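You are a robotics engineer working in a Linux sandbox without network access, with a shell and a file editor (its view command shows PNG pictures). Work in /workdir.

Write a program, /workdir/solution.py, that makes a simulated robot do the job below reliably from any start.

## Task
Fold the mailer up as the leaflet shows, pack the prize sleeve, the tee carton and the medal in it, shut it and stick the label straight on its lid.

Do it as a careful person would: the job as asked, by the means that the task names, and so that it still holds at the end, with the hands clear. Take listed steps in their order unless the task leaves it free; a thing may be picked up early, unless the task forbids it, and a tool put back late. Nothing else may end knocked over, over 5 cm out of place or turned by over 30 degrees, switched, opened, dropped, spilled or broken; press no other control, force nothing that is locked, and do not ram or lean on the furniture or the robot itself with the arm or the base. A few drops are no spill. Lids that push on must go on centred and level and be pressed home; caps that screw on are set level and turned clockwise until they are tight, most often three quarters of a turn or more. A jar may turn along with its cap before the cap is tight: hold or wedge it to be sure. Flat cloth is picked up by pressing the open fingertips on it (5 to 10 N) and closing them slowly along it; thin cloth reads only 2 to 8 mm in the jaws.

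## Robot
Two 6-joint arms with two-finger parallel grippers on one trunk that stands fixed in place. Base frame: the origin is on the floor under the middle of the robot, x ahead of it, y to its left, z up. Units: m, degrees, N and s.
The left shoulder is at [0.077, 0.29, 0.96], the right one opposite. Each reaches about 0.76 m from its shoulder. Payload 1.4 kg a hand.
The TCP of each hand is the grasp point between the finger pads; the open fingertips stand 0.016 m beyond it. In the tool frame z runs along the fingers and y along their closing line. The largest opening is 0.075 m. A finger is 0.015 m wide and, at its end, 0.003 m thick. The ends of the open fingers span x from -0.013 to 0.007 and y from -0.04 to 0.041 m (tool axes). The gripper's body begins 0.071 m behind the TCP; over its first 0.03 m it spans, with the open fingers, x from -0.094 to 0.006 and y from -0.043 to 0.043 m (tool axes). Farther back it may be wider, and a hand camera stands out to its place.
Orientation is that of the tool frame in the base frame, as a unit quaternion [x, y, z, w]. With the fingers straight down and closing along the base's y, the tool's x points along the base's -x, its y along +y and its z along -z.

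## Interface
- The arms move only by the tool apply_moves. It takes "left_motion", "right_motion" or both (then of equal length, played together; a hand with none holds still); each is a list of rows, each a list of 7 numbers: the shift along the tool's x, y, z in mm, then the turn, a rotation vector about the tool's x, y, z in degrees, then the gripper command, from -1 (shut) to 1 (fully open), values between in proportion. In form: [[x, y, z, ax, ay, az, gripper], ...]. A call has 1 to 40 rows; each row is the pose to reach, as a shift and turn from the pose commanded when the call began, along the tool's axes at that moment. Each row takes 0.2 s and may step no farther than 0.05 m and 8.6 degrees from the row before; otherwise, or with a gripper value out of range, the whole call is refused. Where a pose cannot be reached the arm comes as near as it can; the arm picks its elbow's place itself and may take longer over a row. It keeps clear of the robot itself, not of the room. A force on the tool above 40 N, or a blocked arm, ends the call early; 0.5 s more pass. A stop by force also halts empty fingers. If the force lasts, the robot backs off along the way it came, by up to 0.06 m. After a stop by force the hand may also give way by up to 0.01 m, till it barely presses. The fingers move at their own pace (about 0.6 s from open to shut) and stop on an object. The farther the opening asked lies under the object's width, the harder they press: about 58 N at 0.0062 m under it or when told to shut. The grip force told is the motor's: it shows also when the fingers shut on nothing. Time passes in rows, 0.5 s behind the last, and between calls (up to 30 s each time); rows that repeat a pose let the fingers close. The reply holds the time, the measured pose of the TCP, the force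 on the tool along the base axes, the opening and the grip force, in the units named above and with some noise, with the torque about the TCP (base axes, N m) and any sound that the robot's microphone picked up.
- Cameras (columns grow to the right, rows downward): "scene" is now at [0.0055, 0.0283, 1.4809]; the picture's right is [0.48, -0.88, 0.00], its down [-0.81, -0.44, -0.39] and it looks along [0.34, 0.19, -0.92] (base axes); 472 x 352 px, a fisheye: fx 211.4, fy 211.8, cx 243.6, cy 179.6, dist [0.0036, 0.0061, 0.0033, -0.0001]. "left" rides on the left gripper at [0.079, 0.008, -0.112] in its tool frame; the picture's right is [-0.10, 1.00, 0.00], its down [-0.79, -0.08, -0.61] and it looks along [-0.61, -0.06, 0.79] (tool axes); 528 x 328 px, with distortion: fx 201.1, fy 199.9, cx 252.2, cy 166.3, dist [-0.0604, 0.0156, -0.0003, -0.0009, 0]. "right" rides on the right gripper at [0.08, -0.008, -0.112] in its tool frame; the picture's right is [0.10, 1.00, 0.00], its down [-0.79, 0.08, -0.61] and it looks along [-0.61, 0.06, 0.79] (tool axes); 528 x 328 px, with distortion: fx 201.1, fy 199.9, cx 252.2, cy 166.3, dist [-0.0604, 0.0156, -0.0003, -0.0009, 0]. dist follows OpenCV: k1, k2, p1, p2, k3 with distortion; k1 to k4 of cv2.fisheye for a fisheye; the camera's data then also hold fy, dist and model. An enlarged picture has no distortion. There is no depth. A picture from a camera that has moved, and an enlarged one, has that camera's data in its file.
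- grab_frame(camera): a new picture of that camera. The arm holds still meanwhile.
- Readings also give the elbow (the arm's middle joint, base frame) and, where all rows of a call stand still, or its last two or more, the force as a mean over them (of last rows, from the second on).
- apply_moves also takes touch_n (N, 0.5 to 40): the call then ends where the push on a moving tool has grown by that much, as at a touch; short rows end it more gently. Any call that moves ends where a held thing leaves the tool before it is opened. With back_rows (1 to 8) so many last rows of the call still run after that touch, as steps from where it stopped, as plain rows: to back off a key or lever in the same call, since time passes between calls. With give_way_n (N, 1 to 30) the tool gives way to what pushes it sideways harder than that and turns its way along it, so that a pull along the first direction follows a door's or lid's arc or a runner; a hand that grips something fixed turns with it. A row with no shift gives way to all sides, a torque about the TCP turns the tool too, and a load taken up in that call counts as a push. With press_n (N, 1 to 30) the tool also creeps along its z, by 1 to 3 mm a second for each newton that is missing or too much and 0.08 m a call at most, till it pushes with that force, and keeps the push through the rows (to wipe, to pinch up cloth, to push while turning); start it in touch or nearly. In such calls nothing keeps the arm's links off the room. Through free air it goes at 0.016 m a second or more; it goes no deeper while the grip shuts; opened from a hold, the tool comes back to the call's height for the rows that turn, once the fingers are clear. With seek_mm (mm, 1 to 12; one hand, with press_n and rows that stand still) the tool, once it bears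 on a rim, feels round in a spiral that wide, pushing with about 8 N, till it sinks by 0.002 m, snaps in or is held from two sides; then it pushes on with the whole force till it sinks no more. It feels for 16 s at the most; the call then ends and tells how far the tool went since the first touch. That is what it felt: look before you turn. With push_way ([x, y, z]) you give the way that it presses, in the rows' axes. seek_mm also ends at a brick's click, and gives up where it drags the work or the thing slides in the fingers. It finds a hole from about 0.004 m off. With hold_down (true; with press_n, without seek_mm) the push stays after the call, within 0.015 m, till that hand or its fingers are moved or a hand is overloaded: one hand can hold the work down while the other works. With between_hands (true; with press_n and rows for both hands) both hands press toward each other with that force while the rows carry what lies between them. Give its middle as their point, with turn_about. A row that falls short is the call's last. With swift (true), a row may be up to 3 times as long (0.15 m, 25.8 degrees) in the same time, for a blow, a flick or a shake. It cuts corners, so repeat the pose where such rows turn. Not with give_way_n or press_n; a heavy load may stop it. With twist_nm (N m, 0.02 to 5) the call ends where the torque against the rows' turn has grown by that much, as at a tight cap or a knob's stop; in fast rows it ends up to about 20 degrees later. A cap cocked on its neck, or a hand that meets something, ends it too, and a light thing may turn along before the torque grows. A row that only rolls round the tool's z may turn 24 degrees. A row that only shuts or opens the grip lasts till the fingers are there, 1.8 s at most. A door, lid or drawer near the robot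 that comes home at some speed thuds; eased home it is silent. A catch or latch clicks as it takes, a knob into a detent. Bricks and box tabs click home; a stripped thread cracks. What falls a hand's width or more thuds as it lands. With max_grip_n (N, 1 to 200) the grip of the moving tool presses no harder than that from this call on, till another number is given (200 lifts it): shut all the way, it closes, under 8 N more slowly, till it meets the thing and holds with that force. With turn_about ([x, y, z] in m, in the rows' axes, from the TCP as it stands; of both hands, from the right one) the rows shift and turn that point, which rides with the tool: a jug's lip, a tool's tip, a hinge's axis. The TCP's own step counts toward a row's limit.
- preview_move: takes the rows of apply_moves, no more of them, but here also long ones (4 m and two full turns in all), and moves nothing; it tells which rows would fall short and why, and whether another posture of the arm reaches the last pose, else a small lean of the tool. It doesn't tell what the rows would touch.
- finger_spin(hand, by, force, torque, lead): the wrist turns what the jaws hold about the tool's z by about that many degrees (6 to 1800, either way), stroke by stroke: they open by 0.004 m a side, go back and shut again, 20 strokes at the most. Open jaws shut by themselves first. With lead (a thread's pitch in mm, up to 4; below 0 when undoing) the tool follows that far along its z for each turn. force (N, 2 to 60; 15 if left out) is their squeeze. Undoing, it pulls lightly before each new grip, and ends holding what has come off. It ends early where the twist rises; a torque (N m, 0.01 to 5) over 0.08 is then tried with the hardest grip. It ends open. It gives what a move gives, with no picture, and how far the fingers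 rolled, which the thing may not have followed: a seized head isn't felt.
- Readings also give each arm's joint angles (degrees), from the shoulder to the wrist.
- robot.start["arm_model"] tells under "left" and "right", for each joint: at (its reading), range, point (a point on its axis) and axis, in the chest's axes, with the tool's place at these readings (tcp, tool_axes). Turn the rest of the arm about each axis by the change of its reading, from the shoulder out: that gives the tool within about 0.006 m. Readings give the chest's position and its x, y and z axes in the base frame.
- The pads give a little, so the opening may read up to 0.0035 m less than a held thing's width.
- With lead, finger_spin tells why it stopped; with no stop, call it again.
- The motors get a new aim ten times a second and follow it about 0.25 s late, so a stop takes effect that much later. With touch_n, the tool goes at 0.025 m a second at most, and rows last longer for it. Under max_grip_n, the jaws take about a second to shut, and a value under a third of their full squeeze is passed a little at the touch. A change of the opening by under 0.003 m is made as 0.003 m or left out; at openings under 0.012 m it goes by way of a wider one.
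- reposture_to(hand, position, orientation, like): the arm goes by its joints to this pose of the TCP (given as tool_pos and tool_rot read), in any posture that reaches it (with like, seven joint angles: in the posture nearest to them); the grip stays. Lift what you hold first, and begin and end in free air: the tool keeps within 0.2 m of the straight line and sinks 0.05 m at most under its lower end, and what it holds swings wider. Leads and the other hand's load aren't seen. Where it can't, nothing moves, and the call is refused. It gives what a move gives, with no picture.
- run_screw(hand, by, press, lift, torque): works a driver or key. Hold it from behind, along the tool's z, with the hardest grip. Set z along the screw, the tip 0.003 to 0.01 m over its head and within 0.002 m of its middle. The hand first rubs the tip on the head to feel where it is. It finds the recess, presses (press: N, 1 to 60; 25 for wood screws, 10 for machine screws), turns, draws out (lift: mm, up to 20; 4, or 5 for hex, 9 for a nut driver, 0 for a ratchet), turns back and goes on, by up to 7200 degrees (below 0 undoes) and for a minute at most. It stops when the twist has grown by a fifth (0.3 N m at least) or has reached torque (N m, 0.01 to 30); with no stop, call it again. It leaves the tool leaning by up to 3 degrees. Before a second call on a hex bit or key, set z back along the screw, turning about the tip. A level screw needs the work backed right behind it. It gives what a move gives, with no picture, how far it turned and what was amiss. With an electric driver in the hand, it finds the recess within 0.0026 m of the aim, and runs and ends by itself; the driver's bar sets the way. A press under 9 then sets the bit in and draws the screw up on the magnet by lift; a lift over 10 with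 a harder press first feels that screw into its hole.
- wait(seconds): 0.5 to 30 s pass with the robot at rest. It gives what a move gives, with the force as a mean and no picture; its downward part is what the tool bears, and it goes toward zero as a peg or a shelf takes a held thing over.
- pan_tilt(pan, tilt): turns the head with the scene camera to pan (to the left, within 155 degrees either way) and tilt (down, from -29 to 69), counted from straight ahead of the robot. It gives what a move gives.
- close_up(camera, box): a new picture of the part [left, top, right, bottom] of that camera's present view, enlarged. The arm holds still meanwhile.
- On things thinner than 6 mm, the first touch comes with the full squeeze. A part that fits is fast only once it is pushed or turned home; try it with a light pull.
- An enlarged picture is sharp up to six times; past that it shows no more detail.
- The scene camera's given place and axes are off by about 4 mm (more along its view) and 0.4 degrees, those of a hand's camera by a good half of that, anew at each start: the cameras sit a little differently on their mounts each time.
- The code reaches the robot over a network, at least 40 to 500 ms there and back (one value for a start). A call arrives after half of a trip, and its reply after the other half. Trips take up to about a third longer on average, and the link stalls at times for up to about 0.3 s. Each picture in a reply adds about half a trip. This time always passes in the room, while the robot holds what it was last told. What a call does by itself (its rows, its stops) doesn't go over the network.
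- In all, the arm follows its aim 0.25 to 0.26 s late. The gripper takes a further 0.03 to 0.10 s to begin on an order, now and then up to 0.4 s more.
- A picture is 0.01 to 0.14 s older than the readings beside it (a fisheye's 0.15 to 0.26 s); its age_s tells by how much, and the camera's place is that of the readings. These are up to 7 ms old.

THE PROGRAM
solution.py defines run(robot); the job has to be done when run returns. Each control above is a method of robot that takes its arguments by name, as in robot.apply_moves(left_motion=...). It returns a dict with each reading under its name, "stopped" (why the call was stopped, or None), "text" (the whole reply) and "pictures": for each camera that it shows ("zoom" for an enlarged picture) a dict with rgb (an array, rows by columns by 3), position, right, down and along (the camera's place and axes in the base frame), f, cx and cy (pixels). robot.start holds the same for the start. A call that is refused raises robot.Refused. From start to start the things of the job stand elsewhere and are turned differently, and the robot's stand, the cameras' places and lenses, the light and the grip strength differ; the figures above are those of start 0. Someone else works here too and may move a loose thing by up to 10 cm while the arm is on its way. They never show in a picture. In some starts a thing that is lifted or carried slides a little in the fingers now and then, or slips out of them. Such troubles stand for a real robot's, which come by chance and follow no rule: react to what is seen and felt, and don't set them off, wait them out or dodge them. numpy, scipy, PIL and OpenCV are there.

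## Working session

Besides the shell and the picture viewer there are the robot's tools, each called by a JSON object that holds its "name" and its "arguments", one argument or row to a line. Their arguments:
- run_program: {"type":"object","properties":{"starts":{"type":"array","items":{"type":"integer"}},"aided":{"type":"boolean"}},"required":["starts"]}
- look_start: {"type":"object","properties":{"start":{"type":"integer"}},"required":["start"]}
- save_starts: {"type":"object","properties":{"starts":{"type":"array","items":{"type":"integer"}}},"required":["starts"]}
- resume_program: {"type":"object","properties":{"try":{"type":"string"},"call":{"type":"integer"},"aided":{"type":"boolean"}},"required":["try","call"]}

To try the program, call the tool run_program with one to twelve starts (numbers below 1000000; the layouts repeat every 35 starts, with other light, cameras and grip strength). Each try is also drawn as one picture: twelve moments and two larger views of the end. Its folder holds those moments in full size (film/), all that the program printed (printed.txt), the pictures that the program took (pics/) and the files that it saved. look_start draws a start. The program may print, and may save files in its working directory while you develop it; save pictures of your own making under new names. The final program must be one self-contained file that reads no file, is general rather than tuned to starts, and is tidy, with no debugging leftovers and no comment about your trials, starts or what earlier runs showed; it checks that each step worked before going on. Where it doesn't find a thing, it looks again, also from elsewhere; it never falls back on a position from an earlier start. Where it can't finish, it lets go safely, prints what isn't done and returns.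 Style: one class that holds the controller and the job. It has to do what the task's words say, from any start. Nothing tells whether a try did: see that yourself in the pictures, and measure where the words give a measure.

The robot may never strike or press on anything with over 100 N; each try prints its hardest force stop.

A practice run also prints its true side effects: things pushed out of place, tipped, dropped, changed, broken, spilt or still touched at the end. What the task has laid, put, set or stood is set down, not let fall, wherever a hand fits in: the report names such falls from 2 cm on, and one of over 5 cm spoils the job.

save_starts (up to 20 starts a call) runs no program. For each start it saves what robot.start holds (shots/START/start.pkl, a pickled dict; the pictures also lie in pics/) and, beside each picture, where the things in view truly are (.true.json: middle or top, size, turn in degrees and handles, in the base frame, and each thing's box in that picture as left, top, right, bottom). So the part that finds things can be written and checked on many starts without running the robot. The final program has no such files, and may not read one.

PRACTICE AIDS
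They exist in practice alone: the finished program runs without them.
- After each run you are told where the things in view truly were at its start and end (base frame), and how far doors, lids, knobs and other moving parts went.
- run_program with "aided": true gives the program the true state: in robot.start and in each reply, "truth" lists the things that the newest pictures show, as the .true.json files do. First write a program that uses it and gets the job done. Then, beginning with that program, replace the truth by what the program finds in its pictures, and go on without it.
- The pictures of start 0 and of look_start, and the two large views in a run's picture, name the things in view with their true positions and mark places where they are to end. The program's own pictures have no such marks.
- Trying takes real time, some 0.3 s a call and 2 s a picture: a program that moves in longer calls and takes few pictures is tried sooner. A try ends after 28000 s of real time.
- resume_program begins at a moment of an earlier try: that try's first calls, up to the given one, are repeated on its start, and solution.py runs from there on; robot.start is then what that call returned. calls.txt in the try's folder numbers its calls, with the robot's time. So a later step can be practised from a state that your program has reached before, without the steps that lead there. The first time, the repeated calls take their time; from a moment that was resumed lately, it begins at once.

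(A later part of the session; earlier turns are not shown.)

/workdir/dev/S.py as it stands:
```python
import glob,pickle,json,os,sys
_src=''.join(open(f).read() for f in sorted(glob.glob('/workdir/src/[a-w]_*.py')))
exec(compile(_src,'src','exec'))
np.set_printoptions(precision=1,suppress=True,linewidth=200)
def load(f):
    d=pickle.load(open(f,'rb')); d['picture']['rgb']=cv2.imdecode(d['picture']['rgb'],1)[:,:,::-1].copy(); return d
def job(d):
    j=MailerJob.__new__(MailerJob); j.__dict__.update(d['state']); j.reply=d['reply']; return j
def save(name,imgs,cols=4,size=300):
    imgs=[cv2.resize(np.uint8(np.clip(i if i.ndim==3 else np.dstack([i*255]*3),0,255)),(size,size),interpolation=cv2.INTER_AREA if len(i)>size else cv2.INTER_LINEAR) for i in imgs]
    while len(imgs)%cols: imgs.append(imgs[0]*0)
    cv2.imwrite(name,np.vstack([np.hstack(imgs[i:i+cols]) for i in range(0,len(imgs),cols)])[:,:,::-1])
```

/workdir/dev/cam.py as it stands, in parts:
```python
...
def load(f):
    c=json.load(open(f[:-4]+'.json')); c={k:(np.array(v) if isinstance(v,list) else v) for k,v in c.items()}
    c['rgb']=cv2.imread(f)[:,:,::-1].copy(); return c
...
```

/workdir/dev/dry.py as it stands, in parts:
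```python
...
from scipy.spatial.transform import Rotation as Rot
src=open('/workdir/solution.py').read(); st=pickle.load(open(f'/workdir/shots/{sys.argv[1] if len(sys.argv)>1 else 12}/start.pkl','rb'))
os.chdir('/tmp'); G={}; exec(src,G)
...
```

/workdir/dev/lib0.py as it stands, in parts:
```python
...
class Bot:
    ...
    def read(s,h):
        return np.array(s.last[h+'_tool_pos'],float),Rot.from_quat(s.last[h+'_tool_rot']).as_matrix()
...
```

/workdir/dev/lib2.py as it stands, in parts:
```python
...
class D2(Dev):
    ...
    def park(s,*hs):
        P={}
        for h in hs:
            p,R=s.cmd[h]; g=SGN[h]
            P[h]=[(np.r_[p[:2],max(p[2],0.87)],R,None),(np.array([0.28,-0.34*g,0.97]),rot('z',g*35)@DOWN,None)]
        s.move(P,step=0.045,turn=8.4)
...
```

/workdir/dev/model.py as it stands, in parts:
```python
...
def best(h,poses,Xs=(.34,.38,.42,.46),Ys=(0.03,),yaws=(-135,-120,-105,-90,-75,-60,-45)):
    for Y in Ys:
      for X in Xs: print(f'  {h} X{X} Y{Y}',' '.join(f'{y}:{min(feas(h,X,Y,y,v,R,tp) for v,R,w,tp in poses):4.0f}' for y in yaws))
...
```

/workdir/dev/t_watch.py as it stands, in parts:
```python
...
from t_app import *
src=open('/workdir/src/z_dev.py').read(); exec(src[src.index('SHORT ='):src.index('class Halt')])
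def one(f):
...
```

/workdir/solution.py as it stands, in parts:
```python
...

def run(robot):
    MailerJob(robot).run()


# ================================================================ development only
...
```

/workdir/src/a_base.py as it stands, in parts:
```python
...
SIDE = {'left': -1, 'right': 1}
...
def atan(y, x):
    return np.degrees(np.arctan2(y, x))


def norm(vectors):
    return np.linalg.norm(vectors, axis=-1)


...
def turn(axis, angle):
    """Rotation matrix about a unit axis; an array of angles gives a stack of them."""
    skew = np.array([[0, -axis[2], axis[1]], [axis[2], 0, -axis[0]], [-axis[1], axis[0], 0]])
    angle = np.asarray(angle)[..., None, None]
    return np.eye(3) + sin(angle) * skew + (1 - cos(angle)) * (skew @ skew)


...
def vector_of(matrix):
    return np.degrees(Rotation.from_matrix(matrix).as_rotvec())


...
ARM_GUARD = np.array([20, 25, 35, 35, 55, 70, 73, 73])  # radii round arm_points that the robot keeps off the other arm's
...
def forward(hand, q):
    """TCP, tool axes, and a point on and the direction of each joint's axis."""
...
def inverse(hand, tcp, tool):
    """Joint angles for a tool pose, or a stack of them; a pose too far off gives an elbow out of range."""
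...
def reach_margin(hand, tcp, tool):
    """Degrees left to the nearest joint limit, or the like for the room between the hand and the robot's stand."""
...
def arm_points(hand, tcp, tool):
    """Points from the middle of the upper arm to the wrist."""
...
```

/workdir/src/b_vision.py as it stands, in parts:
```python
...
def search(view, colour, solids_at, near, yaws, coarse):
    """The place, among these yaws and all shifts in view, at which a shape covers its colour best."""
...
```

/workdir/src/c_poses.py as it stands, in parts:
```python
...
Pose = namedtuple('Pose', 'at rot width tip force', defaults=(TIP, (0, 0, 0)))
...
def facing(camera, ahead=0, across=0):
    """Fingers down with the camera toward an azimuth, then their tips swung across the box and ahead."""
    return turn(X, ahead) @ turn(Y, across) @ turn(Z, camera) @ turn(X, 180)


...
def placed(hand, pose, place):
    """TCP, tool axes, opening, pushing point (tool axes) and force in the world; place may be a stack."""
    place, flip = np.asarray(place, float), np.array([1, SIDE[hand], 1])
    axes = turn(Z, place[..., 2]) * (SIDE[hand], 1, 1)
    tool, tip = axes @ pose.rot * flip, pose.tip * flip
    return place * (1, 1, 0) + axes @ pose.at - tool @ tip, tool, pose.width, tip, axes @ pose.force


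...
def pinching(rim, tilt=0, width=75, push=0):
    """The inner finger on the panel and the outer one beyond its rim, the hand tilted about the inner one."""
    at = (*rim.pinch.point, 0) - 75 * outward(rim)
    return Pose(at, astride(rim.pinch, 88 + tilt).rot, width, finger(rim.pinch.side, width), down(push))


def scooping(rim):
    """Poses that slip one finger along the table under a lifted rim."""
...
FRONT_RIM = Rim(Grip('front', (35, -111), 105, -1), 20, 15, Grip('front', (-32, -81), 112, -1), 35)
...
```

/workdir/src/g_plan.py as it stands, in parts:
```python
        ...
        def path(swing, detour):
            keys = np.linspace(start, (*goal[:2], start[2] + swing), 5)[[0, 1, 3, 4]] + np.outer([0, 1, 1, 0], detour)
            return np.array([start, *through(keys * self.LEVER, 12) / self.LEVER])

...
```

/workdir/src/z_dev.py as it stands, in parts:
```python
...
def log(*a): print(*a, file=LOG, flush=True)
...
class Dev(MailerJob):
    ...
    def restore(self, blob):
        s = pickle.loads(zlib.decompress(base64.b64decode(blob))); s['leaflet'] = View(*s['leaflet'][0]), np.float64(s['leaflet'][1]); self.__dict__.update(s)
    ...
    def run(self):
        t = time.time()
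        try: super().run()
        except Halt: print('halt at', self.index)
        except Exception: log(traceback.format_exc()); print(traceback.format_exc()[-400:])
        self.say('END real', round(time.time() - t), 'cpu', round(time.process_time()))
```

```bash
cd /workdir; W=140 dev/lg 074_start33 58 80; W=140 dev/lg 074_start19 72 80;  W=140 dev/lg 074_start7 342 372 | grep "measure\|FAIL"; grep -h "measure .* \(left\|right\)" runs/074*/log.txt | sed -E 's/\[[0-9]+ [0-9]+s\] measure //; s/\[[^]]*\] err//; s/ +/ /g' | sort | tr '\n' ';'; python3 dev/show.py runs/074_start33/p_006[12].pkl runs/074_start7/p_0345.pkl runs/074_start7/p_0348.pkl
```

```text
58 SHIFT medal [ 329. -271.2 -116.4]
59 measure medal scene [ 329.1 -271.2 -116.3] err [-0.9 5.8 0.7]
62 measure medal right None 
66 watch [ 383.6 69. -109.9] m0.83 err [-2.4 4. 0.1] 
66 FAILED folding the front wall : the medal was moved
66 == STEP 3 folding the front wall
67 SHIFT medal [ 329.1 -271.2 -116.3]
68 measure medal scene [ 329.1 -271.2 -116.3] err [-0.9 5.8 0.7]
71 measure medal right None 
75 watch [ 383.6 69. -109.9] m0.83 err [-2.4 4. 0.1] 
75 FAILED folding the front wall : the medal was moved
75 == STEP 3 folding the front wall
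76 SHIFT medal [ 329.1 -271.2 -116.3]
77 measure medal scene [ 329.1 -271.2 -116.3] err [-0.9 5.8 0.7]
80 measure medal right None 
72 measure tee carton scene [ 584.3 299.7 -166. ] err [-2.7 -5.3 0. ]
75 measure tee carton left [ 580.3 283.1 -166.1] err [-7.7 2.1 -0.1]
78 watch [ 332.2 185.5 -113.9] m0.84 err [-1.8 -5.5 0.1] 
78 FAILED folding the front wall : the tee carton was moved
78 == STEP 3 folding the front wall
80 measure tee carton scene [ 586.3 217. -166. ] err [-2.7 -5. 0. ]
80 SHIFT tee carton [ 586.3 217. -166. ]
343 measure sleeve scene [355.8 437.3 -90. ] err [ 1.8 -1.7 0. ]
345 measure sleeve left [360.1 438. -90.7] err [ 6.1 -1. -0.7]
348 measure sleeve left [ 358.1 426.9 -108.4] err [ 4.1 -12.1 -18.4]
348 FAILED packing the sleeve : the sleeve is gripped off its middle
354 measure sleeve scene [355.2 437. -90.1] err [ 2.2 -2. -0.1]
356 measure sleeve left [359.6 437.7 -90.9] err [ 6.6 -1.3 -0.9]
359 measure sleeve left [ 357.2 427.2 -107.5] err [ 4.2 -10.8 -17.5]
359 FAILED packing the sleeve : the sleeve is gripped off its middle
365 measure sleeve scene [355.2 436.4 -90.2] err [ 2.2 -1.6 -0.2]
367 measure sleeve left [359.3 437.3 -91. ] err [ 6.3 -0.7 -1. ]
370 measure sleeve left None 
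medal right None ;medal right None ;medal right None ;medal right None ;medal right None ;medal right None ;medal right None ;medal right None ;medal right None ;medal right None ;medal right [ 0.1 -0.7 0.7];medal right [ 3.7 12.1 0.3];medal right [-3.6 -0.7 -0.7];medal right [-3.9 6.3 -0.3];medal right [-4.2 1.3 -1.1];medal right [11.7 3. -0.5];sleeve left None ;sleeve left None ;sleeve left None ;sleeve left None ;sleeve left None ;sleeve left None ;sleeve left None ;sleeve left None ;sleeve left None ;sleeve left None ;sleeve left None ;sleeve left None ;sleeve left None ;sleeve left None ;sleeve left [ 0.7 -1.5 -0.2];sleeve left [ 0.8 1.4 -0.4];sleeve left [ 2.7 -4.3 -0. ];sleeve left [ 3.1 -1.7 -1.2];sleeve left [ 4. 1. -0.6];sleeve left [ 4.1 -12.1 -18.4];sleeve left [ 4.2 -10.8 -17.5];sleeve left [ 6.1 -1. -0.7];sleeve left [ 6.3 -0.7 -1. ];sleeve left [ 6.6 -1.3 -0.9];sleeve left [-1.4 -6. 0.1];sleeve left [-11.7 -5.4 -0.1];sleeve left [-3.7 -6.8 -0.6];sleeve left [-4.7 2.1 -0.8];sleeve left [-5. -6.3 -0. ];sleeve left [5.5 4.3 0.3];tee carton left None ;tee carton left None ;tee carton left None ;tee carton left None ;tee carton left None ;tee carton left None ;tee carton left None ;tee carton left None ;tee carton left None ;tee carton left None ;tee carton left [ 1.1 -7. -0.2];tee carton left [ 1.2 4.2 -0.1];tee carton left [ 2.3 -1.4 0.3];tee carton left [ 2.6 -4.5 -0.2];tee carton left [ 5.2 2.4 -0.1];tee carton left [-2.4 -1.2 -0.5];tee carton left [-3.7 -6. 0.2];tee carton left [-4.1 -5.9 0.1];tee carton left [-4.7 -7.3 -0.3];tee carton left [-7.3 -4.1 -0.6];tee carton left [-7.7 2.1 -0.1];tee carton right None ;tee carton right None ;tee carton right [-4.7 -5.4 -0.6];tee carton right [-6.3 0.1 0.2];
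```

View /tmp/a.png

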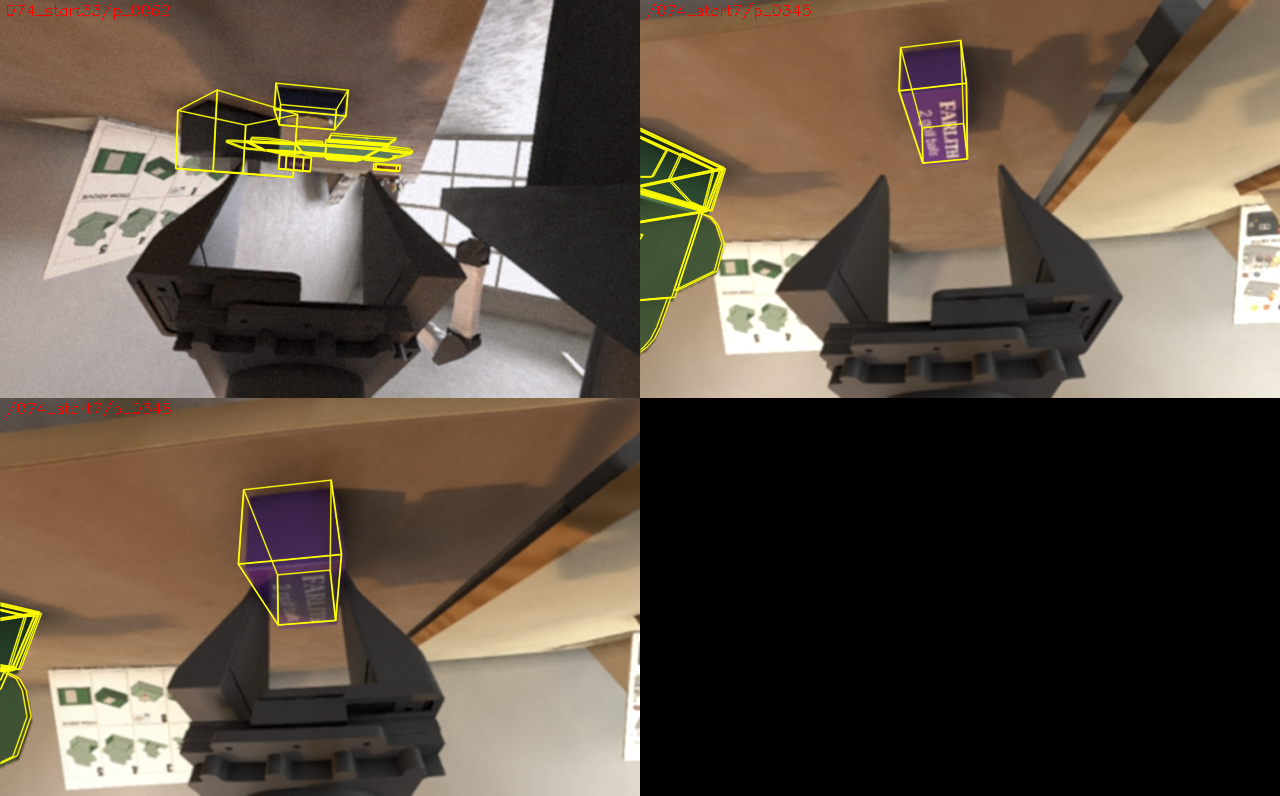

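```bash
cd /workdir; cat > dev/track.py <<'E'
# track.py RUN NAME : changes of a thing's true place
import sys,glob,pickle,numpy as np
last=None
for f in sorted(glob.glob(f'/workdir/runs/{sys.argv[1]}/p_*.pkl')):
    d=pickle.load(open(f,'rb')); t=d['truth'].get(sys.argv[2])
    if not t or 'centre' not in t: continue
    p=np.r_[np.array(t['centre'])*1000-(0,0,740),t['yaw']].round()
    if last is None or abs(p-last[0]).max()>float((sys.argv+[2])[3]): print(f[-8:-4],p,t.get('tilt'),d['stack'][-50:],'| prev seen',last and last[1])
    last=p,f[-8:-4]
E
for r in 26 28; do python3 dev/track.py 074_start$r label | head -4; done; for r in 0 3 5 7 10 12 17 19 21 33; do echo $r $(python3 dev/track.py 074_start$r label | wc -l) $(python3 dev/track.py 074_start$r "label block"| wc -l); done
```

```text
0006 [595. -72.  64. -79.] 0 survey>find_table>overview | prev seen None
0166 [ 249. -510.  232. -166.] 83 watch>view | prev seen 0157
0167 [ 249. -502.  232.  177.] 96 fold_front>hold_flat>stage>clear_way>overview | prev seen 0166
0169 [ 544.   30.   95. -144.] 91 fold_front>hold_flat>approach>check_place>view | prev seen 0167
0006 [ 566. -138.   64. -104.] 0 survey>find_table>overview | prev seen None
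0139 [ 614. -297.    1.   32.] 0 watch>view | prev seen 0127
0 1 1
3 1 1
5 1 1
7 1 1
10 1 1
12 1 1
17 1 1
19 9 1
21 1 1
33 1 1
```

```bash
cd /workdir; W=170 dev/lg 074_start26 17 17 | cut -c1-400; W=170 dev/lg 074_start26 140 170 | grep -v measure; awk '$1>=155&&$1<=166' runs/074_start26/moves.txt | sed -E 's/fold_front>hold_flat>//; s/ +/ /g' | cut -c1-170;  W=170 dev/lg 074_start28 115 140 | grep -v measure; awk '$1>=125&&$1<=139' runs/074_start28/moves.txt | sed -E 's/fold_front>//; s/ +/ /g' | cut -c1-170; BARE=1 python3 dev/show.py runs/074_start26/p_0157.pkl runs/074_start28/p_0127.pkl
```

```text
17 measure label scene [602.4 -69. -78.7] err [7.4 3. 0.3]
17 plan edge 228.0 {'front': '[420. 140. -42.] 9', 'ear': '[420. 140. -42.] 9', 'back': '[435. 100. -84.] 9', 'left ears': '[435. 100. -84.] 9', 'right ears': '[405. 40. 
17 == STEP 1 calibrating the left arm
146 watch [425.3 138.5 -38.2] m0.81 err [ 4.3 2.5 -0.2] F=9 Rfe=4(0) Rbe=4(0)
157 watch [425. 138.5 -38. ] m0.81 err [ 4. 2.5 -0. ] F=14 Rfe=4(0) Rbe=4(0)
158 ! front>lift>approach>travel left (row 20: the arm would meet the other arm; short by 0.011 m and 2.0 degrees)
159 ! front>lift>approach>travel left (row 1: the arm would meet the other arm; short by 0.044 m and 6.0 degrees)
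160 ! let_go>release>draw_off left (row 4: the arm would meet the other arm; short by 0.023 m and 1.0 degrees)
166 watch [416.6 124.2 -42.8] m0.82 err [3.6 2.2 0.2] F=15 Rfe=4 Rbe=4
166 FAILED folding the front wall : a move was cut short (out of reach)
166 == STEP 3 folding the front wall
155 fold_front>lift>pinch>move l tip [ 39.7 -80.5 78. ] lag [-1.1 0.9 -0.5] w 75.1 F [ 0. -0. -1.]
156 fold_front>lift>pinch>park>travel l tip [350.1 120.5 218.3] lag [-0.5 -0.4 -1.7] w 75.1 F [ 1. -0. -0.]
158 fold_front>lift>approach>travel l tip [ 45.8 -37.9 94.8] lag [-13.5 104.5 21.8] w 40.1 F [ 1. -2. -1.]
159 fold_front>lift>approach>travel l tip [ 45.6 -38.9 94.2] lag [-14. 103.7 21.3] w 40.1 F [0. 1. 1.] r tip [137.8 -0.6 3.6] lag [ 1.8 -1.6 3.7] w 0.0 F [-2. -0. 13.]
160 let_go>release>draw_off l tip [ 48.2 -38.7 94.2] lag [ 16.2 14. -73.3] w 59.8 F [ 1. -2. -1.]
161 let_go>release>draw_off r tip [133.6 -50.6 10.8] lag [-29.3 -17.7 -68.5] w 20.1 F [-3. -1. -0.]
162 let_go>release>park>travel r tip [ 192.2 -581.8 259.2] lag [-5.3 14.2 38.9] w 74.8 F [2. 0. 1.]
163 let_go>release>park>travel>move r tip [ 202. -590.1 223.1] lag [-4.5 -0.6 3.1] w 74.8 F [ 0. 0. -0.]
164 let_go>release>draw_off l tip [ 53.1 -60.1 165.6] lag [ 1.1 -1.1 -1.7] w 75.1 F [-0. -0. -1.]
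165 let_go>release>park>travel l tip [350.9 122.2 217.3] lag [-1. 0.9 -2.7] w 75.1 F [1. 2. 0.]
116 watch [438.3 137.2 -42.1] m0.76 err [-7.7 -1.8 -0.1] F=8
127 watch [436. 135.5 -41.1] m0.75 err [-8. -2.5 -0.1] F=13
128 ! front>lift>approach>travel left (row 16: the arm would meet the other arm; short by 0.014 m and 0.0 degrees)
129 ! front>lift>approach>travel left (row 1: the arm would meet the other arm; short by 0.049 m and 1.0 degrees)
130 ! let_go>release>draw_off left (row 4: the arm would meet the other arm; short by 0.022 m and 1.0 degrees)
131 ! let_go>release>draw_off right (row 1: the arm would meet the other arm; short by 0.003 m and 0.0 degrees)
132 ! let_go>release>draw_off left (row 1: the arm would meet the other arm; short by 0.04 m and 0.0 degrees)
133 ! let_go>release>draw_off left (row 4: the arm would meet the other arm; short by 0.022 m and 1.0 degrees)
139 watch [436.3 110.1 -44.4] m0.78 err [-7.7 -1.9 -0.4] F=13
139 FAILED folding the front wall : a move was cut short (out of reach)
139 == STEP 3 folding the front wall
125 lift>pinch>move l tip [ 42. -91.9 78.2] lag [-5.1 -1.7 -0.2] w 74.5 F [-1. 1. -1.]
126 lift>pinch>park>travel l tip [369.6 88.1 223.3] lag [-1.8 0.2 3.3] w 74.5 F [ 0. 0. -1.]
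128 lift>approach>travel l tip [ 19.3 -48. 76.1] lag [ 3.4 81.9 2. ] w 39.4 F [ 1. -0. -1.]
129 lift>approach>travel l tip [ 19.1 -48.5 75.9] lag [ 3.2 81.4 1.8] w 39.4 F [-1. 1. 0.] r tip [131.4 -1.4 3.6] lag [-3.7 2.2 3.6] w 0.0 F [-0. 0. 14.]
130 let_go>release>draw_off l tip [ 20.9 -49. 76.1] lag [ 21.2 8.6 -70.8] w 59.4 F [ 1. -1. 0.]
131 let_go>release>draw_off r tip [130.4 -1.6 3.4] lag [ 3.4 17.5 -77. ] w 0.0 F [-2. -2. 14.]
132 let_go>release>draw_off l tip [ 20.9 -49. 76. ] lag [ 21.2 8.6 -70.9] w 59.4 F [ 0. -1. 0.] r tip [124.2 -2.4 6.5] lag [ -1.6 20.8 -74. ] w 19.4 F [-0. 1. 15.]
133 let_go>release>draw_off l tip [ 23.7 -50.5 76.1] lag [ 19.8 8.5 -70.9] w 74.5 F [-0. -0. -2.]
134 let_go>release>draw_off r tip [130.4 -48.1 12.3] lag [-20.3 -19. -69.1] w 39.4 F [2. 3. 0.]
135 let_go>release>park>travel r tip [ 210.7 -576.3 262.4] lag [-7.4 15.5 42. ] w 75.1 F [1. 1. 0.]
136 let_go>release>park>travel>move r tip [ 223.2 -583.1 223.8] lag [-4.3 -0.4 3.8] w 75.1 F [0. 0. 0.]
137 let_go>release>draw_off l tip [ 33. -71.9 149.6] lag [ 1.7 -1.9 2.6] w 74.5 F [ 1. 0. -1.]
138 let_go>release>park>travel l tip [362.5 97.7 220.1] lag [ 2.1 -2.4 0.1] w 74.5 F [-0. 0. -1.]
```

View /tmp/a.png

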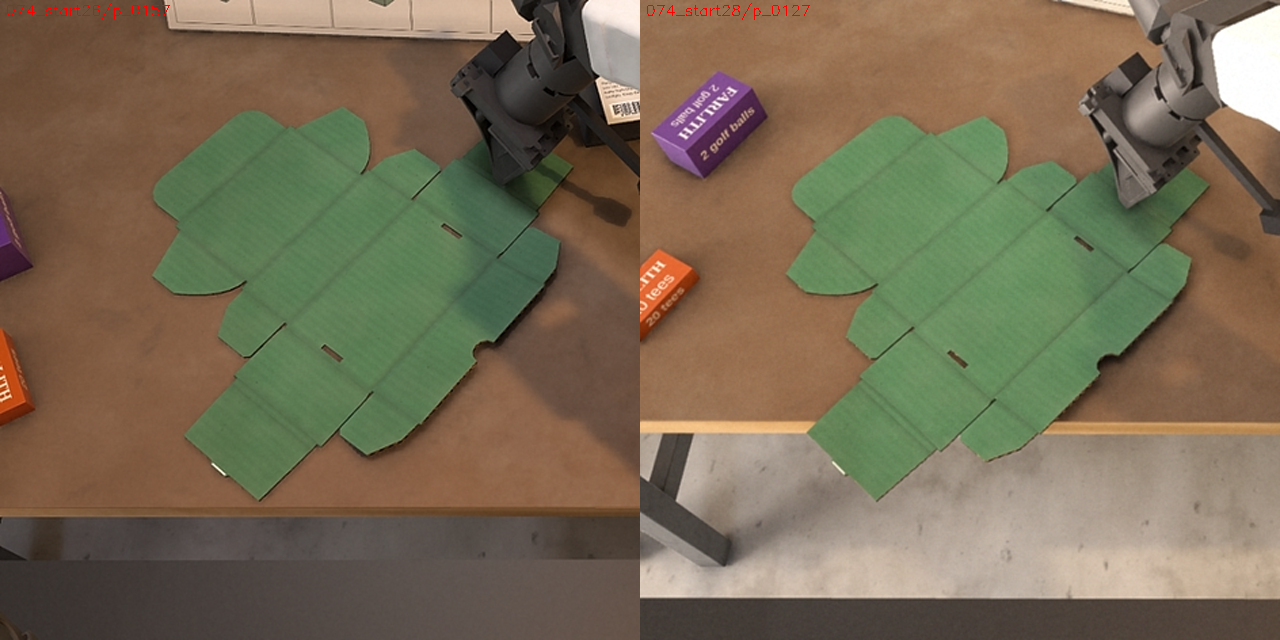

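```bash
cd /workdir; cat > src/x3.py <<'E'

def _run(self):
    rnd = np.random.default_rng(int(self.read('left')[0][0] * 10)); self.park('left', 'right'); out = []; t = time.time()
    while time.time() - t < 200:
        place = rnd.uniform((380, 40, -70), (480, 200, -25))
        hold = Pose((rnd.uniform(110, 170), 0, 0), facing(*rnd.uniform((-90, 0, 0), (0, 45, 30))), 0)
        work = (scooping(FRONT_RIM) + [pinching(FRONT_RIM)])[rnd.integers(5)]
        H = placed('right', hold, place)[:2]; W = placed('left', work, place)[:2]
        way = np.array([rnd.uniform(-.5, .5), -1, rnd.uniform(0, .5)]); way /= norm(way); base = W[0] + rnd.uniform((-20, 0, 0), (20, 0, 60))
        L = [(base + way * d, W[1]) for d in [-170] + list(range(-130, 120, 8))]
        if reach_margin('right', *H) < 3 or min(reach_margin('left', *p) for p in L[:20]) < 2: continue
        def rows(h, P): return [np.r_[(p - self.sent[h][0]) @ self.sent[h][1], vector_of(self.sent[h][1].T @ r), 0].tolist() for p, r in P]
        try: r = self.robot.preview_move(left_motion=rows('left', [self.sent['left']] + L), right_motion=rows('right', [H] * (len(L) + 1)))
        except self.robot.Refused as e: log(e); continue
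        out.append((H, L, r['text']))
    pickle.dump(out, open('prev.pkl', 'wb')); print(len(out))
Dev.run = _run
E
dev/mk x=x3.py
```

```text
(no output)
```

{"name": "run_program", "arguments": {
  "starts": [0,7,12]
}}

```text
start 0: the program ran to its end; ended at 143 s after 926 calls; force stops 0; side effects: none; picture: runs/075_start0/film.png
truly, at the start (base frame, m): mailer middle [0.488, -0.029, 0.741], turned 128.0 degrees; prize sleeve middle [0.713, 0.239, 0.761], turned 170.0 degrees; mailer inside top [0.485, -0.032, 0.743], turned 128.0 degrees; tee carton middle [0.38, 0.276, 0.749], turned 98.0 degrees; medal middle [0.486, -0.264, 0.749], turned 179.0 degrees; label middle [0.644, -0.265, 0.804], turned -62.0 degrees; mailer right inner wall middle [0.38, 0.108, 0.741], turned to -0.0 degrees (shut 90.0, open 0.0); mailer right wall top middle [0.399, 0.083, 0.741], turned to -0.0 degrees (shut 90.0, open 0.0); mailer right outer wall middle [0.419, 0.058, 0.741], turned to -0.0 degrees (shut 90.0, open 0.0); mailer right back ear middle [0.366, 0.003, 0.741], turned to 0.0 degrees (shut 90.0, open 0.0); mailer right lid wing middle [0.31, -0.052, 0.741], turned to 0.0 degrees (shut 90.0, open 0.0); mailer right front ear middle [0.485, 0.097, 0.741], turned to -0.0 degrees (shut 90.0, open 0.0); mailer back wall middle [0.427, -0.078, 0.741], turned to -0.0 degrees (shut 90.0, open 0.0); mailer lid middle [0.368, -0.125, 0.741], turned to -0.0 degrees (shut 90.0, open 0.0); mailer front wall middle [0.549, 0.019, 0.741], turned to 0.0 degrees (shut 90.0, open 0.0); mailer tuck flap middle [0.311, -0.169, 0.741], turned to -0.0 degrees (shut 90.0, open 0.0)
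truly, at the end (base frame, m): mailer middle [0.488, -0.029, 0.741], turned 128.0 degrees; prize sleeve middle [0.713, 0.239, 0.761], turned 170.0 degrees; mailer inside top [0.485, -0.032, 0.743], turned 128.0 degrees; tee carton middle [0.38, 0.276, 0.749], turned 98.0 degrees; medal middle [0.486, -0.264, 0.749], turned 179.0 degrees; label middle [0.644, -0.265, 0.804], turned -62.0 degrees; mailer tuck flap middle [0.311, -0.169, 0.741], turned to -0.0 degrees (shut 90.0, open 0.0); mailer left lid wing middle [0.425, -0.197, 0.741], turned to 0.0 degrees (shut 90.0, open 0.0); mailer lid middle [0.368, -0.125, 0.741], turned to -0.0 degrees (shut 90.0, open 0.0); mailer right inner wall middle [0.38, 0.108, 0.741], turned to -0.0 degrees (shut 90.0, open 0.0)
truly, parts that move: mailer right inner wall turns from 90 (shut) to 0 (open) degrees: -0 at the start, -0 to -0 on the way, -0 at the end; mailer right wall top turns from 90 (shut) to 0 (open) degrees: -0 at the start, -0 to -0 on the way, -0 at the end; mailer right outer wall turns from 90 (shut) to 0 (open) degrees: -0 at the start, -0 to -0 on the way, -0 at the end; mailer right back ear turns from 90 (shut) to 0 (open) degrees: 0 at the start, 0 to 0 on the way, 0 at the end; mailer right lid wing turns from 90 (shut) to 0 (open) degrees: 0 at the start, 0 to 0 on the way, 0 at the end; mailer right front ear turns from 90 (shut) to 0 (open) degrees: -0 at the start, -0 to -0 on the way, -0 at the end; mailer back wall turns from 90 (shut) to 0 (open) degrees: -0 at the start, -0 to -0 on the way, -0 at the end; mailer lid turns from 90 (shut) to 0 (open) degrees: -0 at the start, -0 to -0 on the way, -0 at the end
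924

start 7: the program ran to its end; ended at 188 s after 729 calls; force stops 0; side effects: none; picture: runs/075_start7/film.png
truly, at the start (base frame, m): mailer middle [0.384, -0.1, 0.741], turned -99.0 degrees; prize sleeve middle [0.421, 0.264, 0.761], turned 2.0 degrees; mailer inside top [0.388, -0.101, 0.743], turned -99.0 degrees; tee carton middle [0.637, 0.115, 0.749], turned -128.0 degrees; medal middle [0.36, -0.384, 0.749], turned -53.0 degrees; label middle [0.59, -0.313, 0.804], turned -78.0 degrees; mailer right outer wall middle [0.367, -0.211, 0.741], turned to -0.0 degrees (shut 90.0, open 0.0); mailer right wall top middle [0.362, -0.242, 0.741], turned to -0.0 degrees (shut 90.0, open 0.0); mailer right front ear middle [0.294, -0.188, 0.741], turned to -0.0 degrees (shut 90.0, open 0.0); mailer right inner wall middle [0.357, -0.273, 0.741], turned to -0.0 degrees (shut 90.0, open 0.0); mailer right back ear middle [0.444, -0.212, 0.741], turned to 0.0 degrees (shut 90.0, open 0.0); mailer front wall middle [0.308, -0.088, 0.741], turned to 0.0 degrees (shut 90.0, open 0.0); mailer back wall middle [0.461, -0.112, 0.741], turned to -0.0 degrees (shut 90.0, open 0.0); mailer right lid wing middle [0.522, -0.215, 0.741], turned to 0.0 degrees (shut 90.0, open 0.0); mailer lid middle [0.536, -0.124, 0.741], turned to -0.0 degrees (shut 90.0, open 0.0); mailer left front ear middle [0.325, 0.012, 0.741], turned to -0.0 degrees (shut 90.0, open 0.0)
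truly, at the end (base frame, m): mailer middle [0.384, -0.1, 0.741], turned -99.0 degrees; prize sleeve middle [0.421, 0.264, 0.761], turned 2.0 degrees; mailer inside top [0.388, -0.101, 0.743], turned -99.0 degrees; tee carton middle [0.637, 0.115, 0.749], turned -128.0 degrees; medal middle [0.36, -0.384, 0.749], turned -53.0 degrees; label middle [0.59, -0.313, 0.804], turned -78.0 degrees; mailer right inner wall middle [0.357, -0.273, 0.741], turned to -0.0 degrees (shut 90.0, open 0.0); mailer right wall top middle [0.362, -0.242, 0.741], turned to -0.0 degrees (shut 90.0, open 0.0); mailer right front ear middle [0.294, -0.188, 0.741], turned to -0.0 degrees (shut 90.0, open 0.0); mailer right outer wall middle [0.367, -0.211, 0.741], turned to -0.0 degrees (shut 90.0, open 0.0); mailer right back ear middle [0.444, -0.212, 0.741], turned to 0.0 degrees (shut 90.0, open 0.0); mailer front wall middle [0.308, -0.088, 0.741], turned to 0.0 degrees (shut 90.0, open 0.0); mailer right lid wing middle [0.522, -0.215, 0.741], turned to 0.0 degrees (shut 90.0, open 0.0)
truly, parts that move: mailer right outer wall turns from 90 (shut) to 0 (open) degrees: -0 at the start, -0 to -0 on the way, -0 at the end; mailer right wall top turns from 90 (shut) to 0 (open) degrees: -0 at the start, -0 to -0 on the way, -0 at the end; mailer right front ear turns from 90 (shut) to 0 (open) degrees: -0 at the start, -0 to -0 on the way, -0 at the end; mailer right inner wall turns from 90 (shut) to 0 (open) degrees: -0 at the start, -0 to -0 on the way, -0 at the end; mailer right back ear turns from 90 (shut) to 0 (open) degrees: 0 at the start, 0 to 0 on the way, 0 at the end; mailer front wall turns from 90 (shut) to 0 (open) degrees: 0 at the start, 0 to 0 on the way, 0 at the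 end; mailer back wall turns from 90 (shut) to 0 (open) degrees: -0 at the start, -0 to -0 on the way, -0 at the end; mailer right lid wing turns from 90 (shut) to 0 (open) degrees: 0 at the start, 0 to 0 on the way, 0 at the end
727

start 12: the program ran to its end; ended at 150 s after 869 calls; force stops 0; side effects: none; picture: runs/075_start12/film.png
truly, at the start (base frame, m): mailer middle [0.384, 0.056, 0.741], turned -91.0 degrees; prize sleeve middle [0.609, 0.286, 0.761], turned -170.0 degrees; mailer inside top [0.388, 0.056, 0.743], turned -91.0 degrees; tee carton middle [0.455, 0.383, 0.749], turned 111.0 degrees; medal middle [0.355, -0.209, 0.749], turned -172.0 degrees; label middle [0.602, -0.17, 0.804], turned -97.0 degrees; mailer right front ear middle [0.307, -0.044, 0.741], turned to -0.0 degrees (shut 90.0, open 0.0); mailer right outer wall middle [0.383, -0.056, 0.741], turned to -0.0 degrees (shut 90.0, open 0.0); mailer right wall top middle [0.383, -0.088, 0.741], turned to -0.0 degrees (shut 90.0, open 0.0); mailer front wall middle [0.307, 0.057, 0.741], turned to 0.0 degrees (shut 90.0, open 0.0); mailer right inner wall middle [0.382, -0.119, 0.741], turned to -0.0 degrees (shut 90.0, open 0.0); mailer right back ear middle [0.459, -0.046, 0.741], turned to 0.0 degrees (shut 90.0, open 0.0); mailer left front ear middle [0.309, 0.158, 0.741], turned to -0.0 degrees (shut 90.0, open 0.0); mailer back wall middle [0.462, 0.055, 0.741], turned to -0.0 degrees (shut 90.0, open 0.0); mailer left outer wall middle [0.385, 0.168, 0.741], turned to -0.0 degrees (shut 90.0, open 0.0); mailer right lid wing middle [0.537, -0.038, 0.741], turned to 0.0 degrees (shut 90.0, open 0.0)
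truly, at the end (base frame, m): mailer middle [0.384, 0.056, 0.741], turned -91.0 degrees; prize sleeve middle [0.609, 0.286, 0.761], turned -170.0 degrees; mailer inside top [0.388, 0.056, 0.743], turned -91.0 degrees; tee carton middle [0.455, 0.383, 0.749], turned 111.0 degrees; medal middle [0.355, -0.209, 0.749], turned -172.0 degrees; label middle [0.602, -0.17, 0.804], turned -97.0 degrees; mailer left inner wall middle [0.386, 0.231, 0.741], turned to -0.0 degrees (shut 90.0, open 0.0); mailer left wall top middle [0.386, 0.2, 0.741], turned to -0.0 degrees (shut 90.0, open 0.0); mailer left front ear middle [0.309, 0.158, 0.741], turned to -0.0 degrees (shut 90.0, open 0.0); mailer left outer wall middle [0.385, 0.168, 0.741], turned to -0.0 degrees (shut 90.0, open 0.0); mailer right inner wall middle [0.382, -0.119, 0.741], turned to -0.0 degrees (shut 90.0, open 0.0); mailer left back ear middle [0.461, 0.156, 0.741], turned to 0.0 degrees (shut 90.0, open 0.0)
truly, parts that move: mailer right front ear turns from 90 (shut) to 0 (open) degrees: -0 at the start, -0 to -0 on the way, -0 at the end; mailer right outer wall turns from 90 (shut) to 0 (open) degrees: -0 at the start, -0 to -0 on the way, -0 at the end; mailer right wall top turns from 90 (shut) to 0 (open) degrees: -0 at the start, -0 to -0 on the way, -0 at the end; mailer front wall turns from 90 (shut) to 0 (open) degrees: 0 at the start, 0 to 0 on the way, 0 at the end; mailer right inner wall turns from 90 (shut) to 0 (open) degrees: -0 at the start, -0 to -0 on the way, -0 at the end; mailer right back ear turns from 90 (shut) to 0 (open) degrees: 0 at the start, 0 to 0 on the way, 0 at the end; mailer left front ear turns from 90 (shut) to 0 (open) degrees: -0 at the start, -0 to -0 on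 the way, -0 at the end; mailer back wall turns from 90 (shut) to 0 (open) degrees: -0 at the start, -0 to -0 on the way, -0 at the end
867
```

```bash
cd /workdir; mkdir -p data/arm; for s in 0 7 12; do cp runs/075_start$s/prev.pkl data/arm/$s.pkl; done; cat > dev/armfit.py <<'E'
import sys; sys.path.insert(0,'/workdir/dev')
from S import *
from collections import Counter
from scipy.optimize import least_squares
D=[x for f in glob.glob('/workdir/data/arm/*.pkl') for x in pickle.load(open(f,'rb'))]
print([t for t in D[0][2].split('\n') if 'row' in t][:2]); B=[]; C=Counter()
for H,L,t in D:
    m=re.search(r'left.*?row (\d+): ([^;]*);',t)
    C[m and m[2][:40]]+=1
    if m and 'other arm' in m[2] and int(m[1])>3:
        i=int(m[1])-2; B.append((H,((L[i][0]+L[i-1][0])/2,L[i][1])))
print(C,len(B))
PL=np.array([arm_points('left',*w) for h,w in B]); PR=np.array([arm_points('right',*h) for h,w in B]); d=norm(PL[:,:,None]-PR[:,None])
f=lambda g:(d-g[:,None]-g).min((1,2))
print('now',np.percentile(f(ARM_GUARD),[0,5,50,95,100]))
for g0 in ([25,55,80,55,55,70,73,73],[40]*8,[60]*8):
    r=least_squares(f,np.array(g0,float),loss='soft_l1',f_scale=3); print(r.x,np.percentile(f(r.x),[0,1,5,50,95,99,100]),Counter(divmod(int(a),8) for a in (d-r.x[:,None]-r.x).reshape(len(d),-1).argmin(1)).most_common(8))
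E
python3 dev/armfit.py | cut -c1-420
```

```text
['left hand would fall short: row 34 (row 34: the arm would meet the other arm; short by 0.008 m and 0.0 degrees; another posture of the arm reaches the last pose)']
Counter({'the arm would meet the other arm': 1752, None: 554, "the arm would meet the robot's body": 113, "the arm can't take that pose from this p": 61, 'joint 4 at its end (1 is at the shoulder': 32, 'the arm is stretched': 6}) 1725
now [-50.8 -22.6  -0.5  40.3  65.8]
[-144.5   60.9   72.4   41.2   55.4   28.5   46.6   77.5] [-35.9 -20.7 -14.5  -0.   21.3  31.5  53.3] [((7, 4), 420), ((7, 7), 389), ((7, 2), 308), ((7, 1), 188), ((4, 2), 110), ((5, 1), 97), ((7, 3), 87), ((5, 2), 79)]
[52.5 59.  72.1 41.3 55.2 29.4 49.3 77.5] [-36.  -20.9 -14.6  -0.1  19.4  30.6  46. ] [((7, 4), 419), ((7, 7), 389), ((7, 2), 314), ((7, 1), 125), ((4, 2), 109), ((5, 2), 90), ((7, 3), 89), ((5, 1), 71)]
[52.5 59.  72.1 41.2 55.2 29.4 51.4 77.5] [-36.  -20.9 -14.6  -0.1  19.4  30.6  46. ] [((7, 4), 418), ((7, 7), 389), ((7, 2), 305), ((7, 1), 115), ((4, 2), 109), ((5, 2), 85), ((7, 3), 82), ((5, 1), 68)]
```

```bash
cd /workdir; cat >> dev/armfit.py <<'E'
def frames(hand,tcp,tool):
    q=inverse(hand,tcp,tool); _,_,p,ax=forward(hand,q); A=turn(Z,SIDE[hand]*q[0])
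    U=A@turn(Y,q[1]); F=A@turn(Y,q[1]+q[2]-atan(60,245)); W=A@turn(Y,q[1:4].sum())
    return [(p[2],U),(p[3],F),(p[4],W),(p[4],tool)]
FL=[frames('left',*w) for h,w in B]; FR=[frames('right',*h) for h,w in B]
O=[np.array([[x[0] for x in f] for f in F]) for F in (FL,FR)]; R=[np.array([[x[1] for x in f] for f in F]) for F in (FL,FR)]
def model(link,x):
    x=x.reshape(-1,3); off=np.c_[x[:,0],0*x[:,0],x[:,1]]; P=[o[:,link]+np.einsum('nkij,kj->nki',r[:,link],off) for o,r in zip(O,R)]
    return norm(P[0][:,:,None]-P[1][:,None])-x[:,2,None]-x[:,2]
rs=np.random.default_rng(0); best=None
link=np.array([0,0,1,1,1,2,3,3]); x0=np.array([[0,-100,55],[0,-30,70],[0,-200,60],[0,-120,50],[0,-50,55],[0,-40,55],[0,0,70],[0,70,60]],float)
for k in range(8):
    s=(x0+rs.normal(size=x0.shape)*(20,20,8)*(k>0)).ravel()
    r=least_squares(lambda x:np.r_[model(link,x).min((1,2)),(x-x0.ravel())/30],s,loss='soft_l1',f_scale=3,max_nfev=40)
    if best is None or r.cost<best.cost: best=r
M=model(link,best.x); print(np.c_[link,best.x.reshape(-1,3)].round().tolist()); print(np.percentile(M.min((1,2)),[0,1,5,50,95,99,100]),Counter(divmod(int(a),len(link)) for a in M.reshape(len(M),-1).argmin(1)).most_common(12))
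E
timeout 500 python3 dev/armfit.py | tail -2 | cut -c1-520
```

```text
[[0.0, -4.0, -136.0, 48.0], [0.0, 10.0, -47.0, 47.0], [1.0, -57.0, -242.0, 98.0], [1.0, -10.0, -62.0, 42.0], [1.0, 21.0, 5.0, 57.0], [2.0, -44.0, -1.0, 49.0], [3.0, -11.0, -14.0, 26.0], [3.0, 1.0, 103.0, 50.0]]
[-23.1 -15.   -9.4   0.1   8.3  10.7  18.9] [((5, 4), 347), ((7, 4), 205), ((5, 2), 184), ((3, 2), 178), ((4, 2), 167), ((4, 1), 152), ((5, 3), 133), ((5, 1), 131), ((5, 0), 54), ((4, 0), 50), ((5, 5), 41), ((7, 7), 37)]
```

```bash
cd /workdir; for r in 0 10 17 26; do W=400 dev/lg 074_start$r 17 19 | grep plan | cut -c1-60; W=60 dev/lg 074_start$r 50 150 | grep "watch\|FAIL" | sed -E 's/ m0.*//; s/watch //' | tr '\n' ' ' | cut -c1-420; echo; done; grep "== STEP" runs/074_start19/log.txt | sed -E 's/== STEP //; s/ the//; s/folding//' | tr '\n' ' '
```

```text
17 plan edge 270.0 {'front': '[405. 80. -42.] 9', 'ear': '[4
57 [485.2 -34.5 128.1] 105 [485.4 1.8 83.2] 112 [463.8 23.9 49.1] 119 [444.6 48.5 15.4] 126 [432.1 68.6 -18.4] 133 [419.2 75.7 -33.2] 140 [412.9 79.9 -38.1] 147 [411.4 79.7 -38.8] 148 [410.8 79.3 -38.8] 148 FAILED folding the front wall : the mailer could not be  

17 plan edge 318.0 {'front': '[435. 120. -42.] 6', 'ear': '[
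57 [485.9 65.6 135.3] 92 [517.6 85.8 88.1] 99 [530.5 102.3 60.1] 106 [512.8 114. 22.3] 113 [506.5 114.8 4.4] 121 [479.6 107.7 -14.3] 128 [463.3 111.7 -25.2] 135 [453.3 115.2 -31.7] 136 [453.2 115.1 -31.7] 136 FAILED folding the front wall : the mailer could not be  144 [445. 117.1 -36.2] 

17 plan edge 228.0 {'front': '[420. 140. -48.] 9', 'ear': '[
57 [471.1 68.6 16.4] 91 [466.7 96.8 -2.4] 98 [450.4 124.8 -26.9] 105 [438.5 135.7 -38.6] 112 [432. 137.6 -42. ] 119 [427.9 138.3 -44.2] 133 [427.5 138.1 -43.5] 146 [423.7 137.7 -48. ] 

17 plan edge 228.0 {'front': '[420. 140. -42.] 9', 'ear': '[
57 [497.5 102. 54.8] 104 [471.3 149.2 19. ] 111 [442.6 132.2 -22.1] 118 [431.2 135.8 -32.9] 125 [426.2 138.1 -37.7] 132 [425.3 138.3 -38.2] 146 [425.3 138.5 -38.2] 

[4 14s] 0 finding things [17 16s] 1 calibrating left arm [37 77s] 2 calibrating right arm [57 119s] 3  front wall [78 164s] 3  front wall [141 343s] 4 bending a back ear [179 434s] 5  back wall [192 487s] 6  left ears [224 575s] 7  right ears [256 666s] 8  left side wall [283 726s] 8  left side wall [320 814s] 9  right side wall [360 912s] 10 packing sleeve [378 946s] 11 packing tee carton [396 978s] 12 packing medal [414 1010s] 13  left wing [430 1056s] 14  right wing [446 1102s] 15  flap [457 1131s] 16 shutting lid [470 1172s] 17 laying label on [489 1211s] 17 laying label on [496 1211s] 17 laying label on 
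```

```bash
cd /workdir; cat > dev/mk <<'E'
#!/usr/bin/env python3
# usage: mk [stop=N] [tries=N] [from=RUN_START:CALL[:STOP[:tag]],...] [x=file]
import sys,glob,os,pickle,zlib,base64
a=dict(x.split('=') for x in sys.argv[1:])
s=''.join(open(f).read() for f in sorted(glob.glob('/workdir/src/[a-w]_*.py')))+open('/workdir/src/z_dev.py').read()
if 'x' in a: s+=open('/workdir/src/'+a['x']).read()
s+=f"def run(robot):\n    j = Dev(robot)\n    j.STOP, j.TRIES = {a.get('stop',99)}, {a.get('tries',99)}\n"
un=lambda f:pickle.loads(zlib.decompress(base64.b64decode(open(f).read())))
for item in a['from'].split(',') if 'from' in a else []:
    r,c,stop,tag=(item.split(':')+['',''])[:4]; c=int(c); d='/workdir/runs/'+(r if os.path.isdir('/workdir/runs/'+r) else r.replace('_','_start'))
    f=[f for f in sorted(glob.glob(d+'/ck_*.b64')) if int(f[-8:-4])<=c][-1]; st=un(f)
    if int(f[-8:-4])!=c: st.update(pickle.load(open(f'{d}/p_{c:04d}.pkl','rb'))['state'])
    t=[float(l.split()[1]) for l in open(d+'/calls.txt') if l.split()[0]==str(c)][0]
    s+=f"    if abs(robot.start['time_s'] - {t}) < 0.6:\n        j.restore({base64.b64encode(zlib.compress(pickle.dumps(st)))!r}); j.STOP = {stop or 'j.STOP'}; Dev.TAG = {tag!r}\n"
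if 'from' in a: s+="    assert j.n or robot.start['time_s'] < 1, robot.start['time_s']\n"
s+="    j.run()\n"
open('/workdir/solution.py','w').write(s); compile(s,'s','exec')
E
cat > src/x4.py <<'E'

def _run(self): print('clock', time.strftime('%X'), self.n, self.reply['time_s'])
Dev.run = _run
E
dev/mk x=x4.py from=074_12:17,074_5:37
```

```text
(no output)
```

{"name": "resume_program", "arguments": {
  "try": "074_start5",
  "call": 37
}}

```text
start 5: the program ran to its end; ended at 68 s after 0 calls; force stops 0; side effects: none; picture: runs/076_start5/film.png
truly, at the start (base frame, m): mailer middle [0.444, -0.029, 0.741], turned -118.0 degrees; prize sleeve middle [0.468, 0.28, 0.761], turned 95.0 degrees; mailer inside top [0.447, -0.03, 0.743], turned -118.0 degrees; tee carton middle [0.581, 0.204, 0.749], turned 141.0 degrees; medal middle [0.439, -0.367, 0.749], turned 32.0 degrees; label middle [0.519, -0.357, 0.804], turned -74.0 degrees; mailer left front ear middle [0.423, 0.096, 0.741], turned to -0.0 degrees (shut 90.0, open 0.0); mailer front wall middle [0.375, 0.007, 0.741], turned to 0.0 degrees (shut 90.0, open 0.0); mailer left outer wall middle [0.496, 0.071, 0.741], turned to -0.0 degrees (shut 90.0, open 0.0); mailer right front ear middle [0.329, -0.083, 0.741], turned to -0.0 degrees (shut 90.0, open 0.0); mailer left wall top middle [0.511, 0.099, 0.741], turned to -0.0 degrees (shut 90.0, open 0.0); mailer left inner wall middle [0.525, 0.126, 0.741], turned to -0.0 degrees (shut 90.0, open 0.0); mailer right outer wall middle [0.391, -0.128, 0.741], turned to -0.0 degrees (shut 90.0, open 0.0); mailer left back ear middle [0.558, 0.026, 0.741], turned to 0.0 degrees (shut 90.0, open 0.0); mailer back wall middle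 [0.512, -0.065, 0.741], turned to -0.0 degrees (shut 90.0, open 0.0); mailer right wall top middle [0.377, -0.156, 0.741], turned to -0.0 degrees (shut 90.0, open 0.0)
truly, at the end (base frame, m): mailer middle [0.444, -0.029, 0.741], turned -118.0 degrees; prize sleeve middle [0.468, 0.28, 0.761], turned 95.0 degrees; mailer inside top [0.447, -0.03, 0.743], turned -118.0 degrees; tee carton middle [0.581, 0.204, 0.749], turned 141.0 degrees; medal middle [0.439, -0.367, 0.749], turned 32.0 degrees; label middle [0.519, -0.357, 0.804], turned -74.0 degrees; mailer right inner wall middle [0.362, -0.183, 0.741], turned to -0.0 degrees (shut 90.0, open 0.0); label block middle [0.546, -0.349, 0.772], turned -74.0 degrees; mailer right wall top middle [0.377, -0.156, 0.741], turned to -0.0 degrees (shut 90.0, open 0.0); mailer right outer wall middle [0.391, -0.128, 0.741], turned to -0.0 degrees (shut 90.0, open 0.0); mailer right back ear middle [0.464, -0.153, 0.741], turned to 0.0 degrees (shut 90.0, open 0.0); mailer right front ear middle [0.329, -0.083, 0.741], turned to -0.0 degrees (shut 90.0, open 0.0)
truly, parts that move: mailer left front ear turns from 90 (shut) to 0 (open) degrees: -0 at the start, -0 to -0 on the way, -0 at the end; mailer front wall turns from 90 (shut) to 0 (open) degrees: 0 at the start, 0 to 0 on the way, 0 at the end; mailer left outer wall turns from 90 (shut) to 0 (open) degrees: -0 at the start, -0 to -0 on the way, -0 at the end; mailer right front ear turns from 90 (shut) to 0 (open) degrees: -0 at the start, -0 to -0 on the way, -0 at the end; mailer left wall top turns from 90 (shut) to 0 (open) degrees: -0 at the start, -0 to -0 on the way, -0 at the end; mailer left inner wall turns from 90 (shut) to 0 (open) degrees: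 -0 at the start, -0 to -0 on the way, -0 at the end; mailer right outer wall turns from 90 (shut) to 0 (open) degrees: -0 at the start, -0 to -0 on the way, -0 at the end; mailer left back ear turns from 90 (shut) to 0 (open) degrees: 0 at the start, 0 to 0 on the way, 0 at the end
clock 21:08:58 37 68.4
```

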